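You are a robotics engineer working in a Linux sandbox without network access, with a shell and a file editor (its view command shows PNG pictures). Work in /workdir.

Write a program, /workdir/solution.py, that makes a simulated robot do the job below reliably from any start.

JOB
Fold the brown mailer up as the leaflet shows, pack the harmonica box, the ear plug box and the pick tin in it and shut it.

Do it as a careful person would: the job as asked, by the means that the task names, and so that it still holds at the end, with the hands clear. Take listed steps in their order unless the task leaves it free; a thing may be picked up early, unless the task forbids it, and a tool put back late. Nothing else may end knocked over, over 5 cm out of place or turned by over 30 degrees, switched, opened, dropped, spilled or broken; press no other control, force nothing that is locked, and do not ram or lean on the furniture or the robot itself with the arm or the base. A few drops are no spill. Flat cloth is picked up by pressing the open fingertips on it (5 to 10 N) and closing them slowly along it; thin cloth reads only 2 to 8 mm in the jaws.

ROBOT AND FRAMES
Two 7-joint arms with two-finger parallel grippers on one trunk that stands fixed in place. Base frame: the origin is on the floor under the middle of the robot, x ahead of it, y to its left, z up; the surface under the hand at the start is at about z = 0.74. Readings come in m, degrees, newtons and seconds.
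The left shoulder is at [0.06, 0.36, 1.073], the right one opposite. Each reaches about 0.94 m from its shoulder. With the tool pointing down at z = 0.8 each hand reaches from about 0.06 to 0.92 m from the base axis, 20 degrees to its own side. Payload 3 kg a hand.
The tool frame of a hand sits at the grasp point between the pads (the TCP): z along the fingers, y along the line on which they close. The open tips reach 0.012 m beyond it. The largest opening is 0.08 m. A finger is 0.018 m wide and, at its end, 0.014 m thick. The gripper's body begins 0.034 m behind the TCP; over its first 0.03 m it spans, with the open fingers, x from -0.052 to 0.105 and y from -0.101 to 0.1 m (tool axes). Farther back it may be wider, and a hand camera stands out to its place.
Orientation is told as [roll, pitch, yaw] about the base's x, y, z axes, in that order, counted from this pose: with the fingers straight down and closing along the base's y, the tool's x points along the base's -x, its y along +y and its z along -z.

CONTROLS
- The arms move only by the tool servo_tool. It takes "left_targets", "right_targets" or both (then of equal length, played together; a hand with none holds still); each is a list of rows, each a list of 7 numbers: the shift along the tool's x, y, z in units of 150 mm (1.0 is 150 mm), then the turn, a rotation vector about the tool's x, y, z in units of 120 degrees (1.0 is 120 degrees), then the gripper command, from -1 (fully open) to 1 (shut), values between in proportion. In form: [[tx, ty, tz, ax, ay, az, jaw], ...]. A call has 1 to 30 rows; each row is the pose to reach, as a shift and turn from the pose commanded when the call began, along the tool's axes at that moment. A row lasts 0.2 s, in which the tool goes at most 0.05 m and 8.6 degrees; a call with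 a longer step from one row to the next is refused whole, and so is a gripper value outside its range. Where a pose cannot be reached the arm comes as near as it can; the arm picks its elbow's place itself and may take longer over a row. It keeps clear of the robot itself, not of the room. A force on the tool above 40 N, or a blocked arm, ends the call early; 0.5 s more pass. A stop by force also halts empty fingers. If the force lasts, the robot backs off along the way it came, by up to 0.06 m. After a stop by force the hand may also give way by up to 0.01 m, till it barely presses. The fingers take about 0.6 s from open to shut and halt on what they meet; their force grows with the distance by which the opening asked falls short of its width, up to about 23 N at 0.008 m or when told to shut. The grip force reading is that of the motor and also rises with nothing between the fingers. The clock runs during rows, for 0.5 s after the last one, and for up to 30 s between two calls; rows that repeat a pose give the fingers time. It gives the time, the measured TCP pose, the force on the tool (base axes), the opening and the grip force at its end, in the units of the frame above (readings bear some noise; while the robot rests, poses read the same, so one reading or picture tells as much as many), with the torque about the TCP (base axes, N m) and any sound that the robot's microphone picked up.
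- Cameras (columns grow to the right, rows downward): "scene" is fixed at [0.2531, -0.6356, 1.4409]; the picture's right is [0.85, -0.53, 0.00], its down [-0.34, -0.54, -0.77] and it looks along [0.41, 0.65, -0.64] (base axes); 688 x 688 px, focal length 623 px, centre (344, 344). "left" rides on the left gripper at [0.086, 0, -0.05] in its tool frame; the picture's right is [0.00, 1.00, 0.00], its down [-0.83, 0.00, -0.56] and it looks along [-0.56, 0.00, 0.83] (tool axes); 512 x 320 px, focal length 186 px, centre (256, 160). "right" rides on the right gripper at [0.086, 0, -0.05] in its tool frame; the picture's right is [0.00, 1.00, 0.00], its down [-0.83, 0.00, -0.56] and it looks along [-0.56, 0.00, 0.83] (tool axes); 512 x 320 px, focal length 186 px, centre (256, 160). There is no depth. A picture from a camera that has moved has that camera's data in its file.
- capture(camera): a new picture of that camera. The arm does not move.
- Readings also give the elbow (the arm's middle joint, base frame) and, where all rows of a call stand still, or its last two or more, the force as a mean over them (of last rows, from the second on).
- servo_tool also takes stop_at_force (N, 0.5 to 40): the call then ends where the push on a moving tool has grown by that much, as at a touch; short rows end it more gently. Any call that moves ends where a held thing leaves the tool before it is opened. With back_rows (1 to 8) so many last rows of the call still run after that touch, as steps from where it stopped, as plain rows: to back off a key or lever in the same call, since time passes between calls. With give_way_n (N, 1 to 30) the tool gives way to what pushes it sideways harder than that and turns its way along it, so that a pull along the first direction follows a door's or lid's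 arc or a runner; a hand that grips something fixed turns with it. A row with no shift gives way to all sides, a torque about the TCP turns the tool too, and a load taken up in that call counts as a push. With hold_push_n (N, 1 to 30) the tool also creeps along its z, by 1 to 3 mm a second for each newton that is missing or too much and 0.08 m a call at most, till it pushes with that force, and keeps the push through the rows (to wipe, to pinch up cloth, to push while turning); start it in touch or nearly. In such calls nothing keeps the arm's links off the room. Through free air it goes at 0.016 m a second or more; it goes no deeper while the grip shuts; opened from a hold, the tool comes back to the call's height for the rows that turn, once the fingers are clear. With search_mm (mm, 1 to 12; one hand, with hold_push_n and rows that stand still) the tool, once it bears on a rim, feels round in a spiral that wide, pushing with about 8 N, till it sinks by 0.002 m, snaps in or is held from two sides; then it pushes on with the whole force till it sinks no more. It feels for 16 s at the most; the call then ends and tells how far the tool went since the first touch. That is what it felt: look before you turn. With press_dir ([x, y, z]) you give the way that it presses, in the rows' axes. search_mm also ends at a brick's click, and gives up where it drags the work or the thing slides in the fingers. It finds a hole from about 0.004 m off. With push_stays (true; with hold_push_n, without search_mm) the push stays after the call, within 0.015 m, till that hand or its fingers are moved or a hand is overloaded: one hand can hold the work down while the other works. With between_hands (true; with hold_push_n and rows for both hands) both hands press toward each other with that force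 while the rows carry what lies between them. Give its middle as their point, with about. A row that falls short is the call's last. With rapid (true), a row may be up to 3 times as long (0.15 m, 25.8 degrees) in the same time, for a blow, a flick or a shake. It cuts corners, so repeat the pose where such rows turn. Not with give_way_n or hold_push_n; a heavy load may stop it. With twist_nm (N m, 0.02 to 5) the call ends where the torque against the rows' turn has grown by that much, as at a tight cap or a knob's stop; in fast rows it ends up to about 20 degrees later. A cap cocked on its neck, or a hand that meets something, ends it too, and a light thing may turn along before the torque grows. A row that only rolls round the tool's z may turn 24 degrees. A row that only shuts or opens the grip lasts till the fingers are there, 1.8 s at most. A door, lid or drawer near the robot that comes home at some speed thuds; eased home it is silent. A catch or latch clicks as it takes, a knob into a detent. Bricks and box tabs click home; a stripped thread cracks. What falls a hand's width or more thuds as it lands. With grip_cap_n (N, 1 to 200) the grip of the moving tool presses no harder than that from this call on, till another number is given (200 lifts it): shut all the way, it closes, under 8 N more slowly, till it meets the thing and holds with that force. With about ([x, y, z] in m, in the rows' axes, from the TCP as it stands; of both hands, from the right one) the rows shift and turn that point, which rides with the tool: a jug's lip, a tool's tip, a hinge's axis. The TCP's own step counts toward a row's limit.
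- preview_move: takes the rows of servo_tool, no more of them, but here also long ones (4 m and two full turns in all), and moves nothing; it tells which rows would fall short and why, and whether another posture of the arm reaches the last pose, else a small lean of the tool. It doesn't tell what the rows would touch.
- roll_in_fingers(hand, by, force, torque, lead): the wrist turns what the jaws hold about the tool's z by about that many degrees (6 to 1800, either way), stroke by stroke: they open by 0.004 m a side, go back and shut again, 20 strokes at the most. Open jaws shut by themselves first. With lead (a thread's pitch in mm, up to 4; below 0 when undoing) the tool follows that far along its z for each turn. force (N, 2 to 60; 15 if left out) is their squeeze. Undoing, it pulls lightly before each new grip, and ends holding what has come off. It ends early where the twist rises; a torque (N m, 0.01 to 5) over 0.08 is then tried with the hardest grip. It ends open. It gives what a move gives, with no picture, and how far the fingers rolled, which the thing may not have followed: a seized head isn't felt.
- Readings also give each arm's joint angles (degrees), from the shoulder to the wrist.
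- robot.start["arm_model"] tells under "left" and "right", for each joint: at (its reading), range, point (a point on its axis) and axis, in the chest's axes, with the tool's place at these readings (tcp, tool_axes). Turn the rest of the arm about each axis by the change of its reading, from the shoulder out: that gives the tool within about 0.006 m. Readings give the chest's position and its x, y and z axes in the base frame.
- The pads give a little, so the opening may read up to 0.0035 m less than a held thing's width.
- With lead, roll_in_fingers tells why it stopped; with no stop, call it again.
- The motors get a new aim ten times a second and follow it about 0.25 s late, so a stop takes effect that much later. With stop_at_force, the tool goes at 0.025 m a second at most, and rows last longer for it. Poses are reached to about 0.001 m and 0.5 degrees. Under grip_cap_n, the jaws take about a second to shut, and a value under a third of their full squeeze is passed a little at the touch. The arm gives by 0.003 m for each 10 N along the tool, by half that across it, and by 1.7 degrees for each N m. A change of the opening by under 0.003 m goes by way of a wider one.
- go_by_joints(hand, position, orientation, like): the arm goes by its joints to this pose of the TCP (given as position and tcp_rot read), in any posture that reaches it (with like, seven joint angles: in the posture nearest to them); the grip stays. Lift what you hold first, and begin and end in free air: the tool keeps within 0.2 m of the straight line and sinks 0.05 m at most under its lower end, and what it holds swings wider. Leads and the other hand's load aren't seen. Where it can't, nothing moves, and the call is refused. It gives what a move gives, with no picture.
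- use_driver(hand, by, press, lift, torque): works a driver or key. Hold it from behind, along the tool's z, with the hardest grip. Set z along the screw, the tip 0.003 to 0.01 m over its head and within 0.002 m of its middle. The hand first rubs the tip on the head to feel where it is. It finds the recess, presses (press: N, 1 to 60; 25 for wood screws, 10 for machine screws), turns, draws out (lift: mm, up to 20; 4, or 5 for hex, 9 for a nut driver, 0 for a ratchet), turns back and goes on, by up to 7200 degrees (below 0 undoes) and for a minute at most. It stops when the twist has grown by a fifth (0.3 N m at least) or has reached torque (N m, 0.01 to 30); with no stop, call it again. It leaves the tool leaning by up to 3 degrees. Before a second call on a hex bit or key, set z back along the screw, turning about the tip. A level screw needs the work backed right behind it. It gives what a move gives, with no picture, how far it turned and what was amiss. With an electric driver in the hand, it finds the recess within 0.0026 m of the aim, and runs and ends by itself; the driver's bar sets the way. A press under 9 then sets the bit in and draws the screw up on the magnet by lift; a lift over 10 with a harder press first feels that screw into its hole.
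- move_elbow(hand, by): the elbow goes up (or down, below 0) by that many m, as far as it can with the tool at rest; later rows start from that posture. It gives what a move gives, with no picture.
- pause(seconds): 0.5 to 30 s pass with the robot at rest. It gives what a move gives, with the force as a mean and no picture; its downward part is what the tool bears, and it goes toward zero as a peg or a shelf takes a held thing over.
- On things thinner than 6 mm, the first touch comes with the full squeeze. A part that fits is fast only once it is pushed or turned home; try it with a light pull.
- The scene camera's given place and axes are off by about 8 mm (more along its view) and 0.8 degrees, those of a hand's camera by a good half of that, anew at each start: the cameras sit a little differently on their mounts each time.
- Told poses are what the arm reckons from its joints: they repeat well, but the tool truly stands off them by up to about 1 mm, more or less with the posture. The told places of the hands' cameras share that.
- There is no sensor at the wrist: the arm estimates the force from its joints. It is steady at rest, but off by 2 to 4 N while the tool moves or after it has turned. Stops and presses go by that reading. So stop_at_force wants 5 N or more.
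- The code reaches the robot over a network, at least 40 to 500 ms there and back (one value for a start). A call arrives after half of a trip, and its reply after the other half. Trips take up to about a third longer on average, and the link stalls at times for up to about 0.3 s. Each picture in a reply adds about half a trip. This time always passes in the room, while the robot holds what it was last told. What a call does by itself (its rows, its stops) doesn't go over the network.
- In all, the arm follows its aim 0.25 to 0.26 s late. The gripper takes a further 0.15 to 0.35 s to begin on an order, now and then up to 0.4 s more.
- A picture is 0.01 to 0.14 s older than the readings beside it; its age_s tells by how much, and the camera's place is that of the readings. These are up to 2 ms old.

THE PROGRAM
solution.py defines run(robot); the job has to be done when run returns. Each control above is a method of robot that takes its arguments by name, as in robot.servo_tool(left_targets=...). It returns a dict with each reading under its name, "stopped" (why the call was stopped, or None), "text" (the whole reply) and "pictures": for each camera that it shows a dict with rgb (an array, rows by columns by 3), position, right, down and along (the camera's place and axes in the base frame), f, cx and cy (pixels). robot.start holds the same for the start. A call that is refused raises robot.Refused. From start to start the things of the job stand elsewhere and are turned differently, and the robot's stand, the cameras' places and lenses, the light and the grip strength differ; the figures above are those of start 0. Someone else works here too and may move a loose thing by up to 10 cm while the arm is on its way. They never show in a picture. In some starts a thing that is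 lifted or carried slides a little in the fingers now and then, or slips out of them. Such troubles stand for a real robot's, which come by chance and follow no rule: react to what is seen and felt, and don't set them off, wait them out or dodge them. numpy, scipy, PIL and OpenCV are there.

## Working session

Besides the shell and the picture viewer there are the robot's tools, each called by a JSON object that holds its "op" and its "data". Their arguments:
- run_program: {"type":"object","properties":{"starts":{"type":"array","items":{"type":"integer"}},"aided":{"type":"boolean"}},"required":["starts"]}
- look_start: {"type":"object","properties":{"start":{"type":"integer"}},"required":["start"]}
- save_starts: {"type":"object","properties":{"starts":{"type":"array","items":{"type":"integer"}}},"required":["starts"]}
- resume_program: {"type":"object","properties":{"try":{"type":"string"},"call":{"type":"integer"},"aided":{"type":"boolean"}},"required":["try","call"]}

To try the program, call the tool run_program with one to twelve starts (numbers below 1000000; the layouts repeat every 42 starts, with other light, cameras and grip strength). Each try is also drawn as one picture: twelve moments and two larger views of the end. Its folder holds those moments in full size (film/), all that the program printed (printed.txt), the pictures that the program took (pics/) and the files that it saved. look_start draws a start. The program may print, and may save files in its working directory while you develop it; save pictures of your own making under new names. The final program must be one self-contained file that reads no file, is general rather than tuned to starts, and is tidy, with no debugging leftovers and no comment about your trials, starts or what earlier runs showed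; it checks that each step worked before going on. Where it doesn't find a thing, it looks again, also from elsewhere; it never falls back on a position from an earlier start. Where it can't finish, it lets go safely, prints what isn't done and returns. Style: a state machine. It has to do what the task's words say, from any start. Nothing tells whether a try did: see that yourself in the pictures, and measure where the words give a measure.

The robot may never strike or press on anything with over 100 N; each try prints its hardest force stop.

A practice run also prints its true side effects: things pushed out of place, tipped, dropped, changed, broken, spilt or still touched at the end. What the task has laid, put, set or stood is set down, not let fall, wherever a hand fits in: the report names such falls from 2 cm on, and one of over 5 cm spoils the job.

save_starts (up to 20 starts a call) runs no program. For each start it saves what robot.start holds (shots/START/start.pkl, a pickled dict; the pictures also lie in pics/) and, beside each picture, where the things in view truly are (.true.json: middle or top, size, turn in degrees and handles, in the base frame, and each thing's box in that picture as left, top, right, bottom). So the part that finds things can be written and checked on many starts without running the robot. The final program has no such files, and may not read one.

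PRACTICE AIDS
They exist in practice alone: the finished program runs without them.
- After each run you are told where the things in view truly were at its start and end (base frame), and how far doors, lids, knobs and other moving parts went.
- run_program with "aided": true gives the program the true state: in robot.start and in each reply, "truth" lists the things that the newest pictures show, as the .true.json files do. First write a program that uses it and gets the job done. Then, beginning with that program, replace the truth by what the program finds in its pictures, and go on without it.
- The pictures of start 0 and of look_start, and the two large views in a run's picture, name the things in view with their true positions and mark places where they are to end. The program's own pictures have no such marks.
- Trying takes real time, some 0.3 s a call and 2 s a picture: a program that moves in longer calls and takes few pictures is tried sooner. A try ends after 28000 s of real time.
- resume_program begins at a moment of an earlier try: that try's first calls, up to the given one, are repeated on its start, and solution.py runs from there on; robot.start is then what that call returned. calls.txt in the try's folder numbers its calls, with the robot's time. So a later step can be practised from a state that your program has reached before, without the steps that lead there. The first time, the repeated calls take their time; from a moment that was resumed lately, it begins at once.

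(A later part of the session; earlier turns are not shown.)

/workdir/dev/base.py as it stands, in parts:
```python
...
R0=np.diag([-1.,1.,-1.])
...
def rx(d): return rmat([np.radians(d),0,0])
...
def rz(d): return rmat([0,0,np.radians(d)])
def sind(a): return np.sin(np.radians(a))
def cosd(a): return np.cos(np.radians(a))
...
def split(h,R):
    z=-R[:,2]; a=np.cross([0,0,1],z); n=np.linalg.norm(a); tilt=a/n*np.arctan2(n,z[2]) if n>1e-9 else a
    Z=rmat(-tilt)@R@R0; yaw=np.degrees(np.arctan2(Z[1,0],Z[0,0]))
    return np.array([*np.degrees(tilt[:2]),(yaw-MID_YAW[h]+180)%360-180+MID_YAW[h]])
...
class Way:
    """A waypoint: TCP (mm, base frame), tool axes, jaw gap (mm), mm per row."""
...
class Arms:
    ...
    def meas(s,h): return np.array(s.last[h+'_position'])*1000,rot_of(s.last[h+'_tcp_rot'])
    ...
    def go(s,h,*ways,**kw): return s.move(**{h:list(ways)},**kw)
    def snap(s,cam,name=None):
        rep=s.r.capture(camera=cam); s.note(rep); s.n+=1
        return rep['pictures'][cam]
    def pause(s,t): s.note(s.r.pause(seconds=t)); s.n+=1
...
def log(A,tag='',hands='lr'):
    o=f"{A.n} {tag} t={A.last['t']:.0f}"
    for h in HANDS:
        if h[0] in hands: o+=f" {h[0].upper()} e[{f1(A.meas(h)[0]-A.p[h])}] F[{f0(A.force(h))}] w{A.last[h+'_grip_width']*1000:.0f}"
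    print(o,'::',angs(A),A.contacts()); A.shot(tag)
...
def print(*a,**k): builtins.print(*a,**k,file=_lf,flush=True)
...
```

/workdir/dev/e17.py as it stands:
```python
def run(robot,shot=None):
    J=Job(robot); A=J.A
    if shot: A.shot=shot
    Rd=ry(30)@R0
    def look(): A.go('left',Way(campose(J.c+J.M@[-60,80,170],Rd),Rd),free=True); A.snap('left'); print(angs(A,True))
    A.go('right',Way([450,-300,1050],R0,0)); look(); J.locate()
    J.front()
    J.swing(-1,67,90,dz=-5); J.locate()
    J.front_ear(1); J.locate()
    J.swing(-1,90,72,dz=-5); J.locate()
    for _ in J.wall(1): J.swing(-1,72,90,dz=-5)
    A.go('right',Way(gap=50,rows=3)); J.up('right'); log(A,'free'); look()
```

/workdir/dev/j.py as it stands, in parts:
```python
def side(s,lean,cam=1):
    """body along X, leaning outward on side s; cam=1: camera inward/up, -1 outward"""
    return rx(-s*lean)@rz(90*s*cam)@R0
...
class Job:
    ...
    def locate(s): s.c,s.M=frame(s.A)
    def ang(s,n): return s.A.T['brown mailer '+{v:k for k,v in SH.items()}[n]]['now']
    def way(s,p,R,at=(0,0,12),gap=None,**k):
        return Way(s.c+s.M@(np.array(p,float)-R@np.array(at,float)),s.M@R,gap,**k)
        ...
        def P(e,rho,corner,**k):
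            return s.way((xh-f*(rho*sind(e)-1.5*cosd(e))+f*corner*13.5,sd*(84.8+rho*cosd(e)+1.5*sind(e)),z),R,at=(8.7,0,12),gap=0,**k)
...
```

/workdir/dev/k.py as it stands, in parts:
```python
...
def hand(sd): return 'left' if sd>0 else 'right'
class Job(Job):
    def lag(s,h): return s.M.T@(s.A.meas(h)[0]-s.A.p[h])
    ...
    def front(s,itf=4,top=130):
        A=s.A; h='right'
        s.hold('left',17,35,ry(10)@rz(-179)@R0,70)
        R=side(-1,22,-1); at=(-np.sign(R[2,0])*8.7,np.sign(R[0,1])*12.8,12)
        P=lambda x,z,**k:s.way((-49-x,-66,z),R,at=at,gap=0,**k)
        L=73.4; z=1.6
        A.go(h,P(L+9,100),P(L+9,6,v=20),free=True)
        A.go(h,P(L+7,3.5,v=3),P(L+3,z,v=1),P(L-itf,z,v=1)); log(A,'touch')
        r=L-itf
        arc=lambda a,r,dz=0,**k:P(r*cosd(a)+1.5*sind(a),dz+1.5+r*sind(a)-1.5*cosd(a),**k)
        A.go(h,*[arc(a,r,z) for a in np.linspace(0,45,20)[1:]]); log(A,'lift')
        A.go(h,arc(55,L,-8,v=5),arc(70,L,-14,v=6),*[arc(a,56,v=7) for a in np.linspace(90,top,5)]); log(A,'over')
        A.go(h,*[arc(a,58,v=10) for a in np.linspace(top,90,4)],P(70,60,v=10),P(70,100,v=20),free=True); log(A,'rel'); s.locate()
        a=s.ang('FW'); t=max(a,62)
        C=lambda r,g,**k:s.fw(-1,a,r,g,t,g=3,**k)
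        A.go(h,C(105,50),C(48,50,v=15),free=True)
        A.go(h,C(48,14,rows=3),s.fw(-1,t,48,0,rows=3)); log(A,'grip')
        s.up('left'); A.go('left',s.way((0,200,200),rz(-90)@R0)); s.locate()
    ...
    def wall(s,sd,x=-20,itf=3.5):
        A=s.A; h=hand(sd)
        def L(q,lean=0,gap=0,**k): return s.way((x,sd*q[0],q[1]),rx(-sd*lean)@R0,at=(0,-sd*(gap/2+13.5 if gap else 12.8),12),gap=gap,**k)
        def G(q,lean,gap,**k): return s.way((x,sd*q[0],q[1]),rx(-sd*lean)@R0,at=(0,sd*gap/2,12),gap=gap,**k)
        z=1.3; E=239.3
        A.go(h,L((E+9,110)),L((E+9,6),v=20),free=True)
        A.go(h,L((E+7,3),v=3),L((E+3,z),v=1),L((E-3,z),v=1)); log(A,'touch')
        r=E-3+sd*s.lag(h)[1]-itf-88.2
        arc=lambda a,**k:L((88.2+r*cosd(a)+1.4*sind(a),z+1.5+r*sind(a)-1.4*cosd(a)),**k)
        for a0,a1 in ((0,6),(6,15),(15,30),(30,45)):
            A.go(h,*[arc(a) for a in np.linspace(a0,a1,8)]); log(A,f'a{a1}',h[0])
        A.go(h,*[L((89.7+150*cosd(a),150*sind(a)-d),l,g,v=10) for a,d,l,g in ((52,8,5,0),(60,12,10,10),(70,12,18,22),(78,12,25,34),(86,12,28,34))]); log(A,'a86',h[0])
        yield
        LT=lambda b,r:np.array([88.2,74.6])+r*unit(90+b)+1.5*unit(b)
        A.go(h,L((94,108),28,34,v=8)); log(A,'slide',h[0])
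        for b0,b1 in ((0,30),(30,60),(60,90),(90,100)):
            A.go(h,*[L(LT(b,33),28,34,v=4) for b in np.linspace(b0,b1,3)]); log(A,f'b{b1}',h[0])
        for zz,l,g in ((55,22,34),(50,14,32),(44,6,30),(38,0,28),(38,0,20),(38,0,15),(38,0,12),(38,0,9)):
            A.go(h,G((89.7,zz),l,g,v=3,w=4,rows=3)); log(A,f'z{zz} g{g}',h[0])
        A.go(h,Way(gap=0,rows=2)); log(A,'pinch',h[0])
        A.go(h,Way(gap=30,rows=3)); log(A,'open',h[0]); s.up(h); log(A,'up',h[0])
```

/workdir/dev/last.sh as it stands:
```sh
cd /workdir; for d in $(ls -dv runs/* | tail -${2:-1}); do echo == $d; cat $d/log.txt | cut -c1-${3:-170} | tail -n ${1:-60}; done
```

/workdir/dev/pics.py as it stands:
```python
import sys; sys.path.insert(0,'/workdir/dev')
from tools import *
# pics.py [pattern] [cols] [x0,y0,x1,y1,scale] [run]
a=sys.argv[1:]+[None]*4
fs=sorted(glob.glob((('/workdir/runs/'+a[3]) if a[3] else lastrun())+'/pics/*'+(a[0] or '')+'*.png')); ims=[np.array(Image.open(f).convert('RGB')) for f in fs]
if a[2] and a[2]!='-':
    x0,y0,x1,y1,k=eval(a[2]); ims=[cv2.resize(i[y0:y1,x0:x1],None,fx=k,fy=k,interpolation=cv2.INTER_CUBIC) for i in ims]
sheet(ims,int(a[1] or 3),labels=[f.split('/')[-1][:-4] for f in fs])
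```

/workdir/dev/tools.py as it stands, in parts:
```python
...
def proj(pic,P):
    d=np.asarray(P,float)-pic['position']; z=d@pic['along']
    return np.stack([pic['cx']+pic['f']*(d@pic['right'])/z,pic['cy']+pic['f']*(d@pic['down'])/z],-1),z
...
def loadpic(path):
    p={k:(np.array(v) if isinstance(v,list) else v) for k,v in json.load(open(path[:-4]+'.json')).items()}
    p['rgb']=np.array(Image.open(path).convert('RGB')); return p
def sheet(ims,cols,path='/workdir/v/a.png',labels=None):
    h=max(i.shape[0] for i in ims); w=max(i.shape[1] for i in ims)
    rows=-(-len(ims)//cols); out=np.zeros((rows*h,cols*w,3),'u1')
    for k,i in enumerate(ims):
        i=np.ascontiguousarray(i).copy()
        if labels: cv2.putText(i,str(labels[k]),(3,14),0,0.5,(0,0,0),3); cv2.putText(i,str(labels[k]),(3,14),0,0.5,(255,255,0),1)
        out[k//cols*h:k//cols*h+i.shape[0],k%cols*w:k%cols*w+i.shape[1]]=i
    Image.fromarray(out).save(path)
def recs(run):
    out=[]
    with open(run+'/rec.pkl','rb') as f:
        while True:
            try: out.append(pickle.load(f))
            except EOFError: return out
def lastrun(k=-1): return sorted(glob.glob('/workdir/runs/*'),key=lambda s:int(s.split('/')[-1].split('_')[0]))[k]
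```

{"op": "run_program", "data": {"starts": [7], "aided": true}}

```text
start 7: the program ran to its end; ended at 44 s after 14 calls; force stops 4, the hardest at 54 N; side effects: mailer is still touched; picture: runs/036_start7/film.png
truly, at the start (base frame, m): brown mailer middle [0.61, 0.136, 0.741], turned -91.0 degrees; harmonica box middle [0.559, -0.185, 0.751], turned -11.0 degrees; brown mailer inside top [0.614, 0.136, 0.743], turned -91.0 degrees; ear plug box middle [0.47, -0.102, 0.749], turned 80.0 degrees; pick tin middle [0.672, -0.17, 0.748], turned -82.0 degrees; brown mailer left front ear middle [0.527, 0.243, 0.741], turned to -0.0 degrees (shut 90.0, open 0.0); folded blue baby shirt middle [0.595, -0.345, 0.77], turned -89.0 degrees; brown mailer left outer wall middle [0.612, 0.261, 0.741], turned to -0.0 degrees (shut 90.0, open 0.0); brown mailer front wall middle [0.525, 0.137, 0.741], turned to -0.0 degrees (shut 90.0, open 0.0); brown mailer left wall top middle [0.612, 0.301, 0.741], turned to 0.0 degrees (shut 90.0, open 0.0); folded grey baby shirt middle [0.603, -0.342, 0.75], turned -91.0 degrees; mailer leaflet middle [0.825, -0.285, 0.873], turned -89.0 degrees; brown mailer left inner wall middle [0.612, 0.34, 0.741], turned to 0.0 degrees (shut 90.0, open 0.0); brown mailer left back ear middle [0.695, 0.242, 0.741], turned to 0.0 degrees (shut 90.0, open 0.0); brown mailer back wall middle [0.696, 0.135, 0.741], turned to -0.0 degrees (shut 90.0, open 0.0); brown mailer right inner wall middle [0.609, -0.068, 0.741], turned to 0.0 degrees (shut 90.0, open 0.0)
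truly, at the end (base frame, m): brown mailer middle [0.612, 0.135, 0.741], turned -90.0 degrees; brown mailer inside top [0.616, 0.135, 0.743], turned -90.0 degrees; pick tin middle [0.672, -0.17, 0.748], turned -82.0 degrees; brown mailer back wall middle [0.698, 0.135, 0.741], turned to 0.0 degrees (shut 90.0, open 0.0); brown mailer front wall middle [0.527, 0.135, 0.746], turned to 6.6 degrees (shut 90.0, open 0.0); brown mailer right front ear middle [0.528, 0.028, 0.746], turned to 0.0 degrees (shut 90.0, open 0.0); brown mailer left outer wall middle [0.612, 0.26, 0.742], turned to 0.0 degrees (shut 90.0, open 0.0); brown mailer left back ear middle [0.696, 0.242, 0.742], turned to 0.1 degrees (shut 90.0, open 0.0); brown mailer left front ear middle [0.528, 0.241, 0.746], turned to 0.0 degrees (shut 90.0, open 0.0); brown mailer left wall top middle [0.612, 0.3, 0.742], turned to -0.0 degrees (shut 90.0, open 0.0); brown mailer lid middle [0.781, 0.135, 0.742], turned to 0.0 degrees (shut 90.0, open 0.0); brown mailer right back ear middle [0.696, 0.029, 0.742], turned to 0.0 degrees (shut 90.0, open 0.0); brown mailer right outer wall middle [0.612, 0.01, 0.742], turned to 0.0 degrees (shut 90.0, open 0.0); brown mailer left lid wing middle [0.78, 0.239, 0.742], turned to 0.0 degrees (shut 90.0, open 0.0); brown mailer left inner wall middle [0.612, 0.339, 0.742], turned to -0.0 degrees (shut 90.0, open 0.0); brown mailer right wall top middle [0.612, -0.03, 0.742], turned to -0.0 degrees (shut 90.0, open 0.0)
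truly, parts that move: brown mailer left front ear turns from 90 (shut) to 0 (open) degrees: -0 at the start, -0 to -0 on the way, 0 at the end; brown mailer left outer wall turns from 90 (shut) to 0 (open) degrees: -0 at the start, -0 to 0.2 on the way, 0 at the end; brown mailer front wall turns from 90 (shut) to 0 (open) degrees: -0 at the start, -0 to 6.6 on the way, 6.6 at the end; brown mailer left wall top turns from 90 (shut) to 0 (open) degrees: 0 at the start, 0 to 0 on the way, -0 at the end; brown mailer left inner wall turns from 90 (shut) to 0 (open) degrees: 0 at the start, 0 to 0 on the way, -0 at the end; brown mailer left back ear turns from 90 (shut) to 0 (open) degrees: 0 at the start, 0 to 0.1 on the way, 0.1 at the end; brown mailer back wall turns from 90 (shut) to 0 (open) degrees: -0 at the start, -0 to 0.1 on the way, 0 at the end; brown mailer right inner wall turns from 90 (shut) to 0 (open) degrees: 0 at the start, 0 to 0 on the way, 0 at the end
```

```bash
cd /workdir; dev/last.sh 60 1 190
```

```text
== runs/036_start7
FW=-0 BW=-0 LID=-0 LFE=-0 LBE=0 RFE=-0 LO=-0 LT=0 LI=0 RO=-0 LW=0 | 610 136 741 y-1 t0
5 hold t=12 L e[2.4 0.2 7.6] F[-3 -4 21] w70 ::  | 610 136 741 y-1 t0 
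7 touch t=20 L e[3.0 0.1 7.7] F[-0 -5 21] w70 R e[-2.9 -1.3 0.7] F[-5 -6 2] w0 ::  | 611 136 741 y0 t0 
8 lift t=24 L e[3.5 -0.0 7.7] F[0 -6 21] w70 R e[0.0 -0.6 -0.2] F[1 -3 -2] w0 :: FW=7 | 612 136 741 y0 t0 
9 over t=28 L e[3.5 -0.0 7.7] F[1 -6 21] w70 R e[-0.3 -1.0 -0.0] F[3 -2 -1] w0 :: FW=7 | 612 136 741 y0 t0 
10 rel t=32 L e[3.5 -0.0 7.7] F[1 -5 20] w70 R e[0.1 -0.7 -0.2] F[3 -2 -1] w0 :: FW=7 | 612 136 741 y0 t0 
NOTE 11 ['stopped in row 6 (right hand):  40 N ']
NOTE 12 ['stopped in row 14 (right hand):  47 N ']
NOTE 13 ['stopped in row 14 (right hand):  54 N ']
NOTE 14 ['stopped in row 17 (right hand):  40 N ']
BLOCKED
```

```bash
cd /workdir
python3 - <<'E'
s=open('dev/k.py').read()
a=s.index("        P=lambda x,z,**k:s.way((-49-x,-66,z)"); b=s.index("        A.go(h,arc(55,L,-8")
s=s[:a]+'''        y=-30; P=lambda x,z,**k:s.way((-49-x,y,z),R,at=at,gap=0,**k)
        L=73.4; z=1.3
        A.go(h,P(L+9,100),P(L+9,6,v=20),free=True)
        A.go(h,P(L+7,3.5,v=3),P(L+3,z,v=1),P(L-itf,z,v=1)); log(A,'touch')
        r=L-itf; y+=s.lag(h)[1]
        arc=lambda a,r,dz=0,**k:P(r*cosd(a)+1.5*sind(a),dz+1.5+r*sind(a)-1.5*cosd(a),**k)
        A.go(h,*[arc(a,r-a/25,z) for a in np.linspace(0,36,16)]); log(A,'lift')
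        A.go(h,arc(36,L+8,z,v=5),P(L+9,20,v=10),free=True); y=-68; s.locate()
        A.go(h,P(L+9,20),P(L+7,3,v=6),P(L-5,3,v=2),*[P((L-3)*cosd(a+12),3+(L-3)*(sind(a+12)-sind(12))) for a in np.linspace(0,33,10)]); log(A,'lift2')
'''+s[b:]
s=s.replace("arc(55,L,-8,v=5),arc(70,L,-14,v=6)","arc(55,L,-14,v=5),arc(70,L,-16,v=6)")
a=s.index("        z=1.3; E=239.3"); b=s.index("        yield")
s=s[:a]+'''        o=hand(-sd)
        A.go(h,L((260,110),28),L((260,20),28,v=20),free=True)
        A.go(o,Way(A.p[o]+[0,0,55],v=10)); log(A,'raised')
        A.go(h,L((228,16),28,v=8)); log(A,'under')
        A.go(o,Way(A.p[o]-[0,0,45],v=10),Way(A.p[o]-[0,0,55],v=2)); log(A,'lowered')
        for pts in (((18,141,14,0),(25,141,14,0)),((35,142,14,0),(45,142,14,10)),((55,142,14,20),(65,142,14,34)),((75,142,14,34),(86,142,14,34))):
            A.go(h,*[L((88.2+151*cosd(a)-9,151*sind(a)-18),28,g,v=10) for a,_,_,g in pts]); log(A,f'a{pts[-1][0]}',h[0])
'''+s[b:]
open('dev/k.py','w').write(s)
E
cat dev/base.py dev/j.py dev/k.py dev/e17.py > solution.py
```

```text
(no output)
```

{"op": "run_program", "data": {"starts": [7], "aided": true}}

```text
start 7: the program ran to its end; ended at 52 s after 16 calls; force stops 4, the hardest at 48 N; side effects: mailer is still touched; picture: runs/037_start7/film.png
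truly, at the start (base frame, m): brown mailer middle [0.61, 0.136, 0.741], turned -91.0 degrees; harmonica box middle [0.559, -0.185, 0.751], turned -11.0 degrees; brown mailer inside top [0.614, 0.136, 0.743], turned -91.0 degrees; ear plug box middle [0.47, -0.102, 0.749], turned 80.0 degrees; pick tin middle [0.672, -0.17, 0.748], turned -82.0 degrees; brown mailer left front ear middle [0.527, 0.243, 0.741], turned to -0.0 degrees (shut 90.0, open 0.0); folded blue baby shirt middle [0.595, -0.345, 0.77], turned -89.0 degrees; brown mailer left outer wall middle [0.612, 0.261, 0.741], turned to -0.0 degrees (shut 90.0, open 0.0); brown mailer front wall middle [0.525, 0.137, 0.741], turned to -0.0 degrees (shut 90.0, open 0.0); brown mailer left wall top middle [0.612, 0.301, 0.741], turned to 0.0 degrees (shut 90.0, open 0.0); folded grey baby shirt middle [0.603, -0.342, 0.75], turned -91.0 degrees; mailer leaflet middle [0.825, -0.285, 0.873], turned -89.0 degrees; brown mailer left inner wall middle [0.612, 0.34, 0.741], turned to 0.0 degrees (shut 90.0, open 0.0); brown mailer left back ear middle [0.695, 0.242, 0.741], turned to 0.0 degrees (shut 90.0, open 0.0); brown mailer back wall middle [0.696, 0.135, 0.741], turned to -0.0 degrees (shut 90.0, open 0.0); brown mailer right inner wall middle [0.609, -0.068, 0.741], turned to 0.0 degrees (shut 90.0, open 0.0)
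truly, at the end (base frame, m): brown mailer middle [0.618, 0.14, 0.742], turned -89.0 degrees; harmonica box middle [0.559, -0.185, 0.751], turned -11.0 degrees; brown mailer inside top [0.622, 0.14, 0.743], turned -89.0 degrees; ear plug box middle [0.47, -0.102, 0.749], turned 80.0 degrees; pick tin middle [0.672, -0.17, 0.748], turned -82.0 degrees; brown mailer back wall middle [0.704, 0.142, 0.742], turned to 0.0 degrees (shut 90.0, open 0.0); brown mailer left outer wall middle [0.615, 0.265, 0.742], turned to -0.0 degrees (shut 90.0, open 0.0); brown mailer left back ear middle [0.699, 0.248, 0.742], turned to 0.1 degrees (shut 90.0, open 0.0); brown mailer front wall middle [0.553, 0.138, 0.774], turned to 64.6 degrees (shut 90.0, open 0.0); brown mailer right front ear middle [0.557, 0.032, 0.773], turned to 0.0 degrees (shut 90.0, open 0.0); brown mailer left front ear middle [0.551, 0.244, 0.773], turned to 0.0 degrees (shut 90.0, open 0.0); brown mailer right outer wall middle [0.621, 0.015, 0.741], turned to 0.0 degrees (shut 90.0, open 0.0); brown mailer left wall top middle [0.614, 0.304, 0.742], turned to 0.0 degrees (shut 90.0, open 0.0); brown mailer right wall top middle [0.622, -0.025, 0.741], turned to 0.0 degrees (shut 90.0, open 0.0); brown mailer right back ear middle [0.705, 0.035, 0.742], turned to 0.1 degrees (shut 90.0, open 0.0); brown mailer lid middle [0.787, 0.144, 0.742], turned to -0.0 degrees (shut 90.0, open 0.0)
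truly, parts that move: brown mailer left front ear turns from 90 (shut) to 0 (open) degrees: -0 at the start, -0 to -0 on the way, 0 at the end; brown mailer left outer wall turns from 90 (shut) to 0 (open) degrees: -0 at the start, -0 to 0.1 on the way, -0 at the end; brown mailer front wall turns from 90 (shut) to 0 (open) degrees: -0 at the start, -0 to 128.7 on the way, 64.6 at the end; brown mailer left wall top turns from 90 (shut) to 0 (open) degrees: 0 at the start, 0 to 0 on the way, 0 at the end; brown mailer left inner wall turns from 90 (shut) to 0 (open) degrees: 0 at the start, 0 to 0 on the way, -0 at the end; brown mailer left back ear turns from 90 (shut) to 0 (open) degrees: 0 at the start, 0 to 0.1 on the way, 0.1 at the end; brown mailer back wall turns from 90 (shut) to 0 (open) degrees: -0 at the start, -0 to 0.1 on the way, 0 at the end; brown mailer right inner wall turns from 90 (shut) to 0 (open) degrees: 0 at the start, 0 to 0 on the way, -0 at the end
```

```bash
cd /workdir; dev/last.sh 60 1 190
```

```text
== runs/037_start7
FW=-0 BW=-0 LID=-0 LFE=-0 LBE=0 RFE=-0 LO=-0 LT=0 LI=0 RO=-0 LW=0 | 610 136 741 y-1 t0
5 hold t=12 L e[2.3 -0.1 7.6] F[-4 -4 22] w70 ::  | 611 136 741 y-1 t0 
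7 touch t=20 L e[3.1 -0.3 7.7] F[-2 -5 22] w70 R e[-2.8 -0.7 0.3] F[-3 -3 2] w0 ::  | 612 136 741 y0 t0 
8 lift t=24 L e[3.9 -0.4 7.6] F[3 -5 19] w70 R e[-2.9 -0.1 -0.9] F[-5 -4 1] w0 :: FW=33 | 613 135 741 y0 t0 
10 lift2 t=30 L e[4.4 -0.1 7.6] F[4 -5 19] w70 R e[-3.6 -0.6 0.2] F[-7 -6 4] w0 :: FW=42 | 613 136 741 y0 t0 
11 over t=34 L e[4.3 -0.1 7.4] F[4 -4 20] w70 R e[-0.3 0.5 0.8] F[0 -1 4] w0 :: FW=129 | 613 136 741 y0 t0 
12 rel t=38 L e[4.2 -0.1 7.4] F[4 -4 19] w70 R e[-0.3 -0.3 -0.1] F[3 -2 -1] w0 :: FW=113 | 613 136 741 y0 t0 
NOTE 13 ['stopped in row 5 (right hand):  41 N ']
NOTE 14 ['stopped in row 21 (right hand):  42 N ']
NOTE 15 ['stopped in row 15 (right hand):  41 N ']
NOTE 16 ['stopped in row 16 (right hand):  48 N ']
BLOCKED
```

```bash
cd /workdir; python3 - <<'E'
import sys; sys.path.insert(0,'dev')
from tools import *
for i,(n,k,r) in enumerate(recs(lastrun())):
    T={t['name']:t for t in r.get('truth',[])}
    if i>=10: print(i,n,r['t'],r['right_position'],r['right_tcp_rot'],T['brown mailer front wall']['now'],T['brown mailer front wall']['centre'],len(k.get('right_targets',[])),r.get('sound'))
E
```

```text
10 servo_tool 30.1 [0.4973, 0.071, 0.7927] [0.2, -21.8, 89.8] 41.9 [0.537, 0.136, 0.766] 20 None
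11 servo_tool 34.5 [0.5852, 0.0717, 0.8005] [0.0, -21.9, 89.7] 128.7 [0.587, 0.136, 0.77] 19 None
12 servo_tool 38.3 [0.4802, 0.0713, 0.8542] [0.0, -21.9, 89.5] 113.3 [0.579, 0.136, 0.775] 16 None
13 servo_tool 39.8 [0.5871, 0.0835, 0.8527] [22.1, -20.5, 82.0] 65.1 [0.554, 0.138, 0.774] 8 None
14 servo_tool 44.6 [0.5988, 0.083, 0.8511] [23.6, -20.4, 81.2] 64.8 [0.554, 0.137, 0.774] 24 None
15 servo_tool 48.1 [0.6042, 0.0785, 0.8472] [24.3, -20.3, 80.6] 64.6 [0.553, 0.138, 0.774] 17 None
16 servo_tool 51.8 [0.6041, 0.0783, 0.8439] [23.5, -20.6, 81.0] 64.6 [0.554, 0.138, 0.774] 17 None
```

View /workdir/runs/037_start7/film.png

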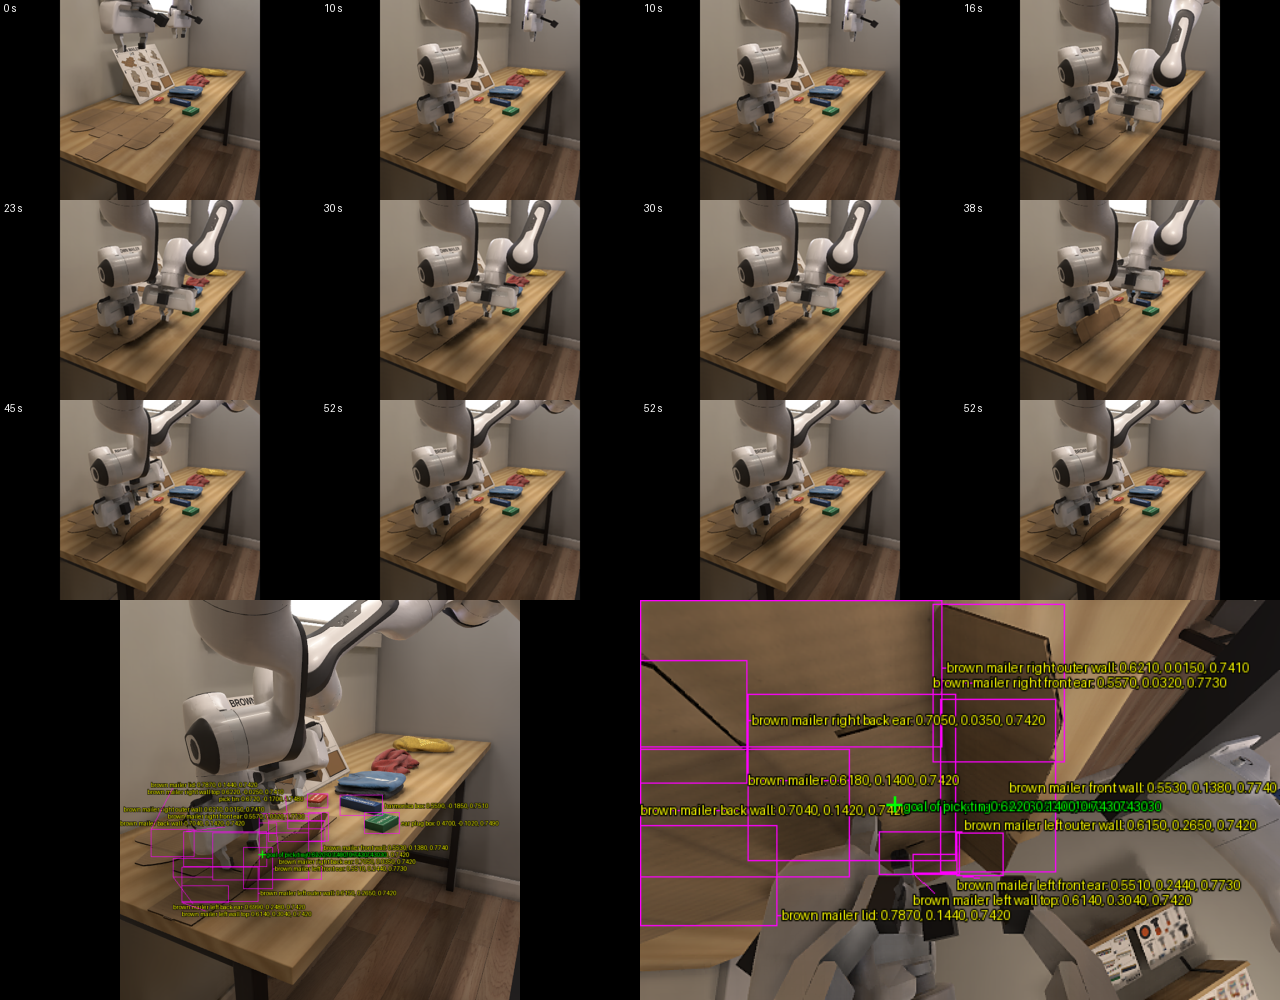

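```bash
cd /workdir; cat > dev/e19.py <<'E'
def run(robot,shot=None):
    J=Job(robot); A=J.A; s=J; h='right'
    R=side(-1,22,-1); at=(-np.sign(R[2,0])*8.7,np.sign(R[0,1])*12.8,12)
    P=lambda x,z,y=-68,**k:s.way((-49-x,y,z),R,at=at,gap=0,**k)
    arc=lambda a,r,**k:P(r*cosd(a)+1.5*sind(a),1.5+r*sind(a)-1.5*cosd(a),**k)
    def watch(tag,t0,n=8):
        o=tag
        for i in range(n):
            o+=f' {A.last["t"]-t0:.1f}:{s.ang("FW"):.0f}'; A.pause(.5)
        print(o)
    def rel(tag,n=8,x=75):
        t0=A.last['t']; a=s.ang('FW'); A.go(h,P(x,48,v=45)); watch(f'{tag} from {a:.0f}',t0,n)
    rel('first',10)
    for a in (90,110,128):
        A.go(h,arc(70,56,v=20),*[arc(b,56,v=10) for b in np.linspace(80,a,4)]); rel(f'to{a}')
    A.go(h,arc(70,56,v=20),*[arc(b,56,v=10) for b in np.linspace(80,128,4)]); A.pause(20); log(A,'held'); rel('held20')
    A.go(h,arc(70,56,v=20),*[arc(b,56,v=10) for b in np.linspace(80,95,4)]); A.pause(10); log(A,'held'); rel('held95')
    for x in (70,88):
        A.go(h,P(75,100),P(-28,100,-90),P(-28,55,-90,v=20),P(x-25.6-8,45 if x<80 else 22,-90,v=8)); log(A,'out'); t0=A.last['t']
        A.go(h,P(0,100,-90,v=45)); watch('back',t0)
E
cat dev/base.py dev/j.py dev/k.py dev/e19.py > solution.py
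```

```text
(no output)
```

{"op": "resume_program", "data": {"try": "037_start7", "call": 11, "aided": true}}

```text
start 7: the program ran to its end; ended at 153 s after 67 calls; force stops 4, the hardest at 43 N; side effects: mailer is still touched; mailer front is still touched; mailer right front ear is still touched; picture: runs/038_start7/film.png
truly, at the start (base frame, m): brown mailer middle [0.61, 0.136, 0.741], turned -91.0 degrees; harmonica box middle [0.559, -0.185, 0.751], turned -11.0 degrees; brown mailer inside top [0.614, 0.136, 0.743], turned -91.0 degrees; ear plug box middle [0.47, -0.102, 0.749], turned 80.0 degrees; pick tin middle [0.672, -0.17, 0.748], turned -82.0 degrees; brown mailer left front ear middle [0.527, 0.243, 0.741], turned to -0.0 degrees (shut 90.0, open 0.0); folded blue baby shirt middle [0.595, -0.345, 0.77], turned -89.0 degrees; brown mailer left outer wall middle [0.612, 0.261, 0.741], turned to -0.0 degrees (shut 90.0, open 0.0); brown mailer front wall middle [0.525, 0.137, 0.741], turned to -0.0 degrees (shut 90.0, open 0.0); brown mailer left wall top middle [0.612, 0.301, 0.741], turned to 0.0 degrees (shut 90.0, open 0.0); folded grey baby shirt middle [0.603, -0.342, 0.75], turned -91.0 degrees; mailer leaflet middle [0.825, -0.285, 0.873], turned -89.0 degrees; brown mailer left inner wall middle [0.612, 0.34, 0.741], turned to 0.0 degrees (shut 90.0, open 0.0); brown mailer left back ear middle [0.695, 0.242, 0.741], turned to 0.0 degrees (shut 90.0, open 0.0); brown mailer back wall middle [0.696, 0.135, 0.741], turned to -0.0 degrees (shut 90.0, open 0.0); brown mailer right inner wall middle [0.609, -0.068, 0.741], turned to 0.0 degrees (shut 90.0, open 0.0)
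truly, at the end (base frame, m): brown mailer middle [0.613, 0.136, 0.741], turned -91.0 degrees; harmonica box middle [0.559, -0.185, 0.751], turned -11.0 degrees; brown mailer inside top [0.617, 0.136, 0.743], turned -91.0 degrees; ear plug box middle [0.47, -0.102, 0.749], turned 80.0 degrees; pick tin middle [0.672, -0.17, 0.748], turned -82.0 degrees; brown mailer right front ear middle [0.549, 0.03, 0.773], turned to -1.0 degrees (shut 90.0, open 0.0); brown mailer back wall middle [0.699, 0.135, 0.742], turned to -0.0 degrees (shut 90.0, open 0.0); brown mailer front wall middle [0.55, 0.136, 0.775], turned to 66.0 degrees (shut 90.0, open 0.0); brown mailer left outer wall middle [0.615, 0.261, 0.742], turned to 0.0 degrees (shut 90.0, open 0.0); brown mailer left back ear middle [0.698, 0.241, 0.742], turned to 0.1 degrees (shut 90.0, open 0.0); brown mailer left front ear middle [0.551, 0.243, 0.773], turned to 0.0 degrees (shut 90.0, open 0.0); brown mailer right outer wall middle [0.612, 0.011, 0.742], turned to 0.3 degrees (shut 90.0, open 0.0); brown mailer left wall top middle [0.615, 0.301, 0.742], turned to -0.0 degrees (shut 90.0, open 0.0); brown mailer right wall top middle [0.612, -0.029, 0.742], turned to -0.0 degrees (shut 90.0, open 0.0); brown mailer lid middle [0.783, 0.134, 0.742], turned to 0.0 degrees (shut 90.0, open 0.0); brown mailer right back ear middle [0.696, 0.028, 0.742], turned to 0.0 degrees (shut 90.0, open 0.0)
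truly, parts that move: brown mailer left front ear turns from 90 (shut) to 0 (open) degrees: -0 at the start, -0 to -0 on the way, 0 at the end; brown mailer left outer wall turns from 90 (shut) to 0 (open) degrees: -0 at the start, -0 to 0.1 on the way, 0 at the end; brown mailer front wall turns from 90 (shut) to 0 (open) degrees: -0 at the start, -0 to 129 on the way, 66 at the end; brown mailer left wall top turns from 90 (shut) to 0 (open) degrees: 0 at the start, 0 to 0 on the way, -0 at the end; brown mailer left inner wall turns from 90 (shut) to 0 (open) degrees: 0 at the start, 0 to 0 on the way, -0 at the end; brown mailer left back ear turns from 90 (shut) to 0 (open) degrees: 0 at the start, 0 to 0.1 on the way, 0.1 at the end; brown mailer back wall turns from 90 (shut) to 0 (open) degrees: -0 at the start, -0 to 0.1 on the way, -0 at the end; brown mailer right inner wall turns from 90 (shut) to 0 (open) degrees: 0 at the start, 0 to 0 on the way, -0 at the end
```

```bash
cd /workdir; dev/last.sh 60 1 190
```

```text
== runs/038_start7
first from 129 1.1:114 2.2:113 3.3:113 4.4:113 5.5:113 6.6:113 7.6:113 8.7:113 9.8:113 10.9:113
to90 from 113 1.0:113 2.1:113 3.2:113 4.2:113 5.3:113 6.4:113 7.5:113 8.6:113
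to110 from 113 1.2:113 2.3:113 3.4:113 4.5:113 5.6:113 6.7:113 7.7:113 8.8:113
to128 from 128 1.3:113 2.4:113 3.5:113 4.6:113 5.7:113 6.8:113 7.9:113 8.9:113
43 held t=106 L e[-0.4 -0.1 -0.1] F[1 -5 21] w70 R e[-0.7 -1.1 -0.9] F[-0 -0 0] w0 :: FW=129 | 613 135 741 y0 t0 
held20 from 129 1.2:113 2.2:113 3.3:113 4.4:113 5.5:113 6.6:113 7.6:113 8.7:113
54 held t=128 L e[-0.5 -0.1 -0.1] F[1 -5 22] w70 R e[0.3 -0.8 -0.7] F[1 -2 0] w0 :: FW=113 | 613 135 741 y0 t0 
held95 from 113 1.0:113 2.0:113 3.1:113 4.2:113 5.3:113 6.4:113 7.5:113 8.5:113
NOTE 64 ['stopped in row 15 (right hand):  42 N ']
NOTE 65 ['stopped in row 19 (right hand):  41 N ']
NOTE 66 ['stopped in row 17 (right hand):  43 N ']
NOTE 67 ['stopped in row 15 (right hand):  42 N ']
BLOCKED
```

```bash
cd /workdir; cat > dev/e20.py <<'E'
def run(robot,shot=None):
    J=Job(robot); A=J.A
    A.go('left',Way([520,120,900],rz(-90)@R0,80),free=True)
    Rv=rx(30)@rz(90)@R0
    A.go('right',Way([520,-120,930],Rv,80),free=True)
    for yaw in (-90,-180,0,90):
        A.go('left',Way([520,120 if abs(yaw)==90 else 150,900],rz(yaw)@R0),free=True); A.snap('right'); print(yaw,A.meas('left'))
E
cat dev/base.py dev/j.py dev/k.py dev/e20.py > solution.py
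```

```text
(no output)
```

{"op": "run_program", "data": {"starts": [7], "aided": true}}

```text
start 7: the program ran to its end; ended at 19 s after 10 calls; force stops 0; side effects: none; picture: runs/039_start7/film.png
truly, at the start (base frame, m): brown mailer middle [0.61, 0.136, 0.741], turned -91.0 degrees; harmonica box middle [0.559, -0.185, 0.751], turned -11.0 degrees; brown mailer inside top [0.614, 0.136, 0.743], turned -91.0 degrees; ear plug box middle [0.47, -0.102, 0.749], turned 80.0 degrees; pick tin middle [0.672, -0.17, 0.748], turned -82.0 degrees; brown mailer left front ear middle [0.527, 0.243, 0.741], turned to -0.0 degrees (shut 90.0, open 0.0); folded blue baby shirt middle [0.595, -0.345, 0.77], turned -89.0 degrees; brown mailer left outer wall middle [0.612, 0.261, 0.741], turned to -0.0 degrees (shut 90.0, open 0.0); brown mailer front wall middle [0.525, 0.137, 0.741], turned to -0.0 degrees (shut 90.0, open 0.0); brown mailer left wall top middle [0.612, 0.301, 0.741], turned to 0.0 degrees (shut 90.0, open 0.0); folded grey baby shirt middle [0.603, -0.342, 0.75], turned -91.0 degrees; mailer leaflet middle [0.825, -0.285, 0.873], turned -89.0 degrees; brown mailer left inner wall middle [0.612, 0.34, 0.741], turned to 0.0 degrees (shut 90.0, open 0.0); brown mailer left back ear middle [0.695, 0.242, 0.741], turned to 0.0 degrees (shut 90.0, open 0.0); brown mailer back wall middle [0.696, 0.135, 0.741], turned to -0.0 degrees (shut 90.0, open 0.0); brown mailer right inner wall middle [0.609, -0.068, 0.741], turned to 0.0 degrees (shut 90.0, open 0.0)
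truly, at the end (base frame, m): brown mailer middle [0.61, 0.136, 0.741], turned -91.0 degrees; harmonica box middle [0.559, -0.185, 0.751], turned -11.0 degrees; brown mailer inside top [0.614, 0.136, 0.743], turned -91.0 degrees; ear plug box middle [0.47, -0.102, 0.749], turned 80.0 degrees; pick tin middle [0.672, -0.17, 0.748], turned -82.0 degrees; brown mailer front wall middle [0.525, 0.137, 0.741], turned to -0.0 degrees (shut 90.0, open 0.0); brown mailer right front ear middle [0.526, 0.03, 0.741], turned to -0.0 degrees (shut 90.0, open 0.0); brown mailer left front ear middle [0.527, 0.243, 0.741], turned to -0.0 degrees (shut 90.0, open 0.0); brown mailer right outer wall middle [0.609, 0.011, 0.741], turned to -0.0 degrees (shut 90.0, open 0.0); brown mailer right inner wall middle [0.609, -0.068, 0.741], turned to 0.0 degrees (shut 90.0, open 0.0); brown mailer right wall top middle [0.609, -0.029, 0.741], turned to 0.0 degrees (shut 90.0, open 0.0); brown mailer left outer wall middle [0.612, 0.261, 0.741], turned to -0.0 degrees (shut 90.0, open 0.0); brown mailer back wall middle [0.696, 0.135, 0.741], turned to -0.0 degrees (shut 90.0, open 0.0); brown mailer right back ear middle [0.693, 0.029, 0.741], turned to 0.0 degrees (shut 90.0, open 0.0); brown mailer left wall top middle [0.612, 0.301, 0.741], turned to 0.0 degrees (shut 90.0, open 0.0); brown mailer left back ear middle [0.695, 0.242, 0.741], turned to 0.0 degrees (shut 90.0, open 0.0)
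truly, parts that move: brown mailer left front ear turns from 90 (shut) to 0 (open) degrees: -0 at the start, -0 to -0 on the way, -0 at the end; brown mailer left outer wall turns from 90 (shut) to 0 (open) degrees: -0 at the start, -0 to -0 on the way, -0 at the end; brown mailer front wall turns from 90 (shut) to 0 (open) degrees: -0 at the start, -0 to -0 on the way, -0 at the end; brown mailer left wall top turns from 90 (shut) to 0 (open) degrees: 0 at the start, 0 to 0 on the way, 0 at the end; brown mailer left inner wall turns from 90 (shut) to 0 (open) degrees: 0 at the start, 0 to 0 on the way, 0 at the end; brown mailer left back ear turns from 90 (shut) to 0 (open) degrees: 0 at the start, 0 to 0 on the way, 0 at the end; brown mailer back wall turns from 90 (shut) to 0 (open) degrees: -0 at the start, -0 to -0 on the way, -0 at the end; brown mailer right inner wall turns from 90 (shut) to 0 (open) degrees: 0 at the start, 0 to 0 on the way, 0 at the end
```

```bash
cd /workdir; dev/last.sh 30 1 190 | grep -v '^ '; python3 dev/pics.py '00[1-9]_right' 2; ls runs/039*/pics
```

```text
== runs/039_start7
-90 (array([520.4, 120.9, 900. ]), array([[-0.0017,  1.    , -0.0017],
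-180 (array([520.6, 150.1, 899.6]), array([[ 1.    ,  0.    ,  0.0017],
0 (array([519.8, 150.3, 900.2]), array([[-1.    , -0.0018,  0.0035],
90 (array([520.3, 120.2, 900.8]), array([[ 0.0052, -1.    ,  0.0035],
000_left.json
000_left.png
000_right.json
000_right.png
000_scene.json
000_scene.png
005_right.json
005_right.png
007_right.json
007_right.png
010_right.json
010_right.png
012_right.json
012_right.png
```

```bash
cd /workdir; python3 - <<'E'
import sys; sys.path.insert(0,'dev')
from tools import *
ims=[loadpic(f'runs/039_start7/pics/{n}_right.png')['rgb'] for n in ('005','007','010','012')]
sheet([cv2.resize(i[:200,100:412],None,fx=2,fy=2,interpolation=cv2.INTER_CUBIC) for i in ims],2)
E
```

```text
(no output)
```

View /workdir/v/a.png

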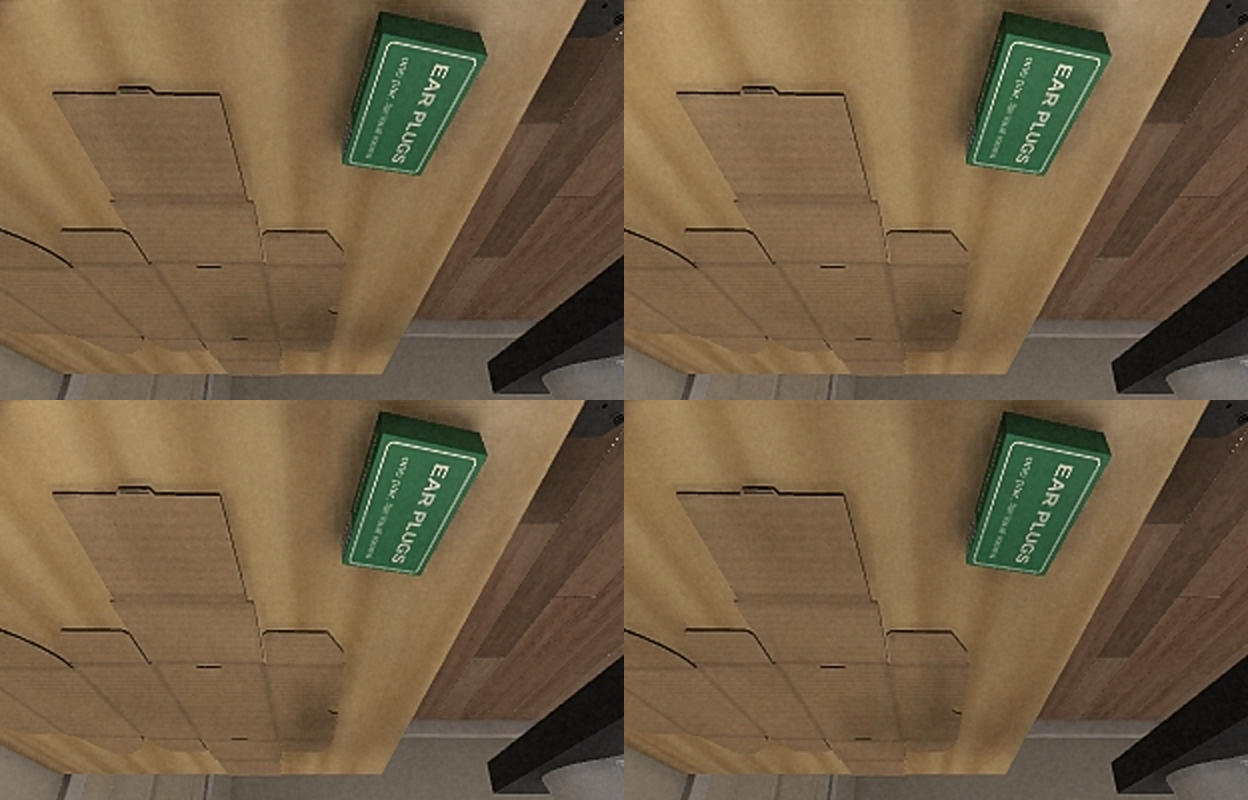

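```bash
cd /workdir; python3 - <<'E'
import sys; sys.path.insert(0,'dev')
from tools import *
exec(open('dev/base.py').read().split('class Way')[0])
ims=[]
for n,yaw,y in (('005',-90,120),('007',-180,150),('010',0,150),('012',90,120)):
    p=loadpic(f'runs/039_start7/pics/{n}_right.png'); k=4; x0,y0=176,200
    im=cv2.resize(p['rgb'][y0:320,x0:336],None,fx=k,fy=k,interpolation=cv2.INTER_CUBIC)
    im=np.clip(255*(im/255.)**.7,0,255).astype('u1')
    R=rz(yaw)@R0
    for q in ([-52,0,-34],[-52,0,-64],[0,0,12],[0,100,-34],[0,-100,-34],[105,0,-50]):
        uv,_=proj(p,(np.array([520,y,900])+R@q)/1000); cv2.circle(im,tuple(((uv-[x0,y0])*k).astype(int).tolist()),4,(255,0,0),-1)
    ims.append(im[::-1,::-1])
sheet(ims,2)
E
```

```text
(no output)
```

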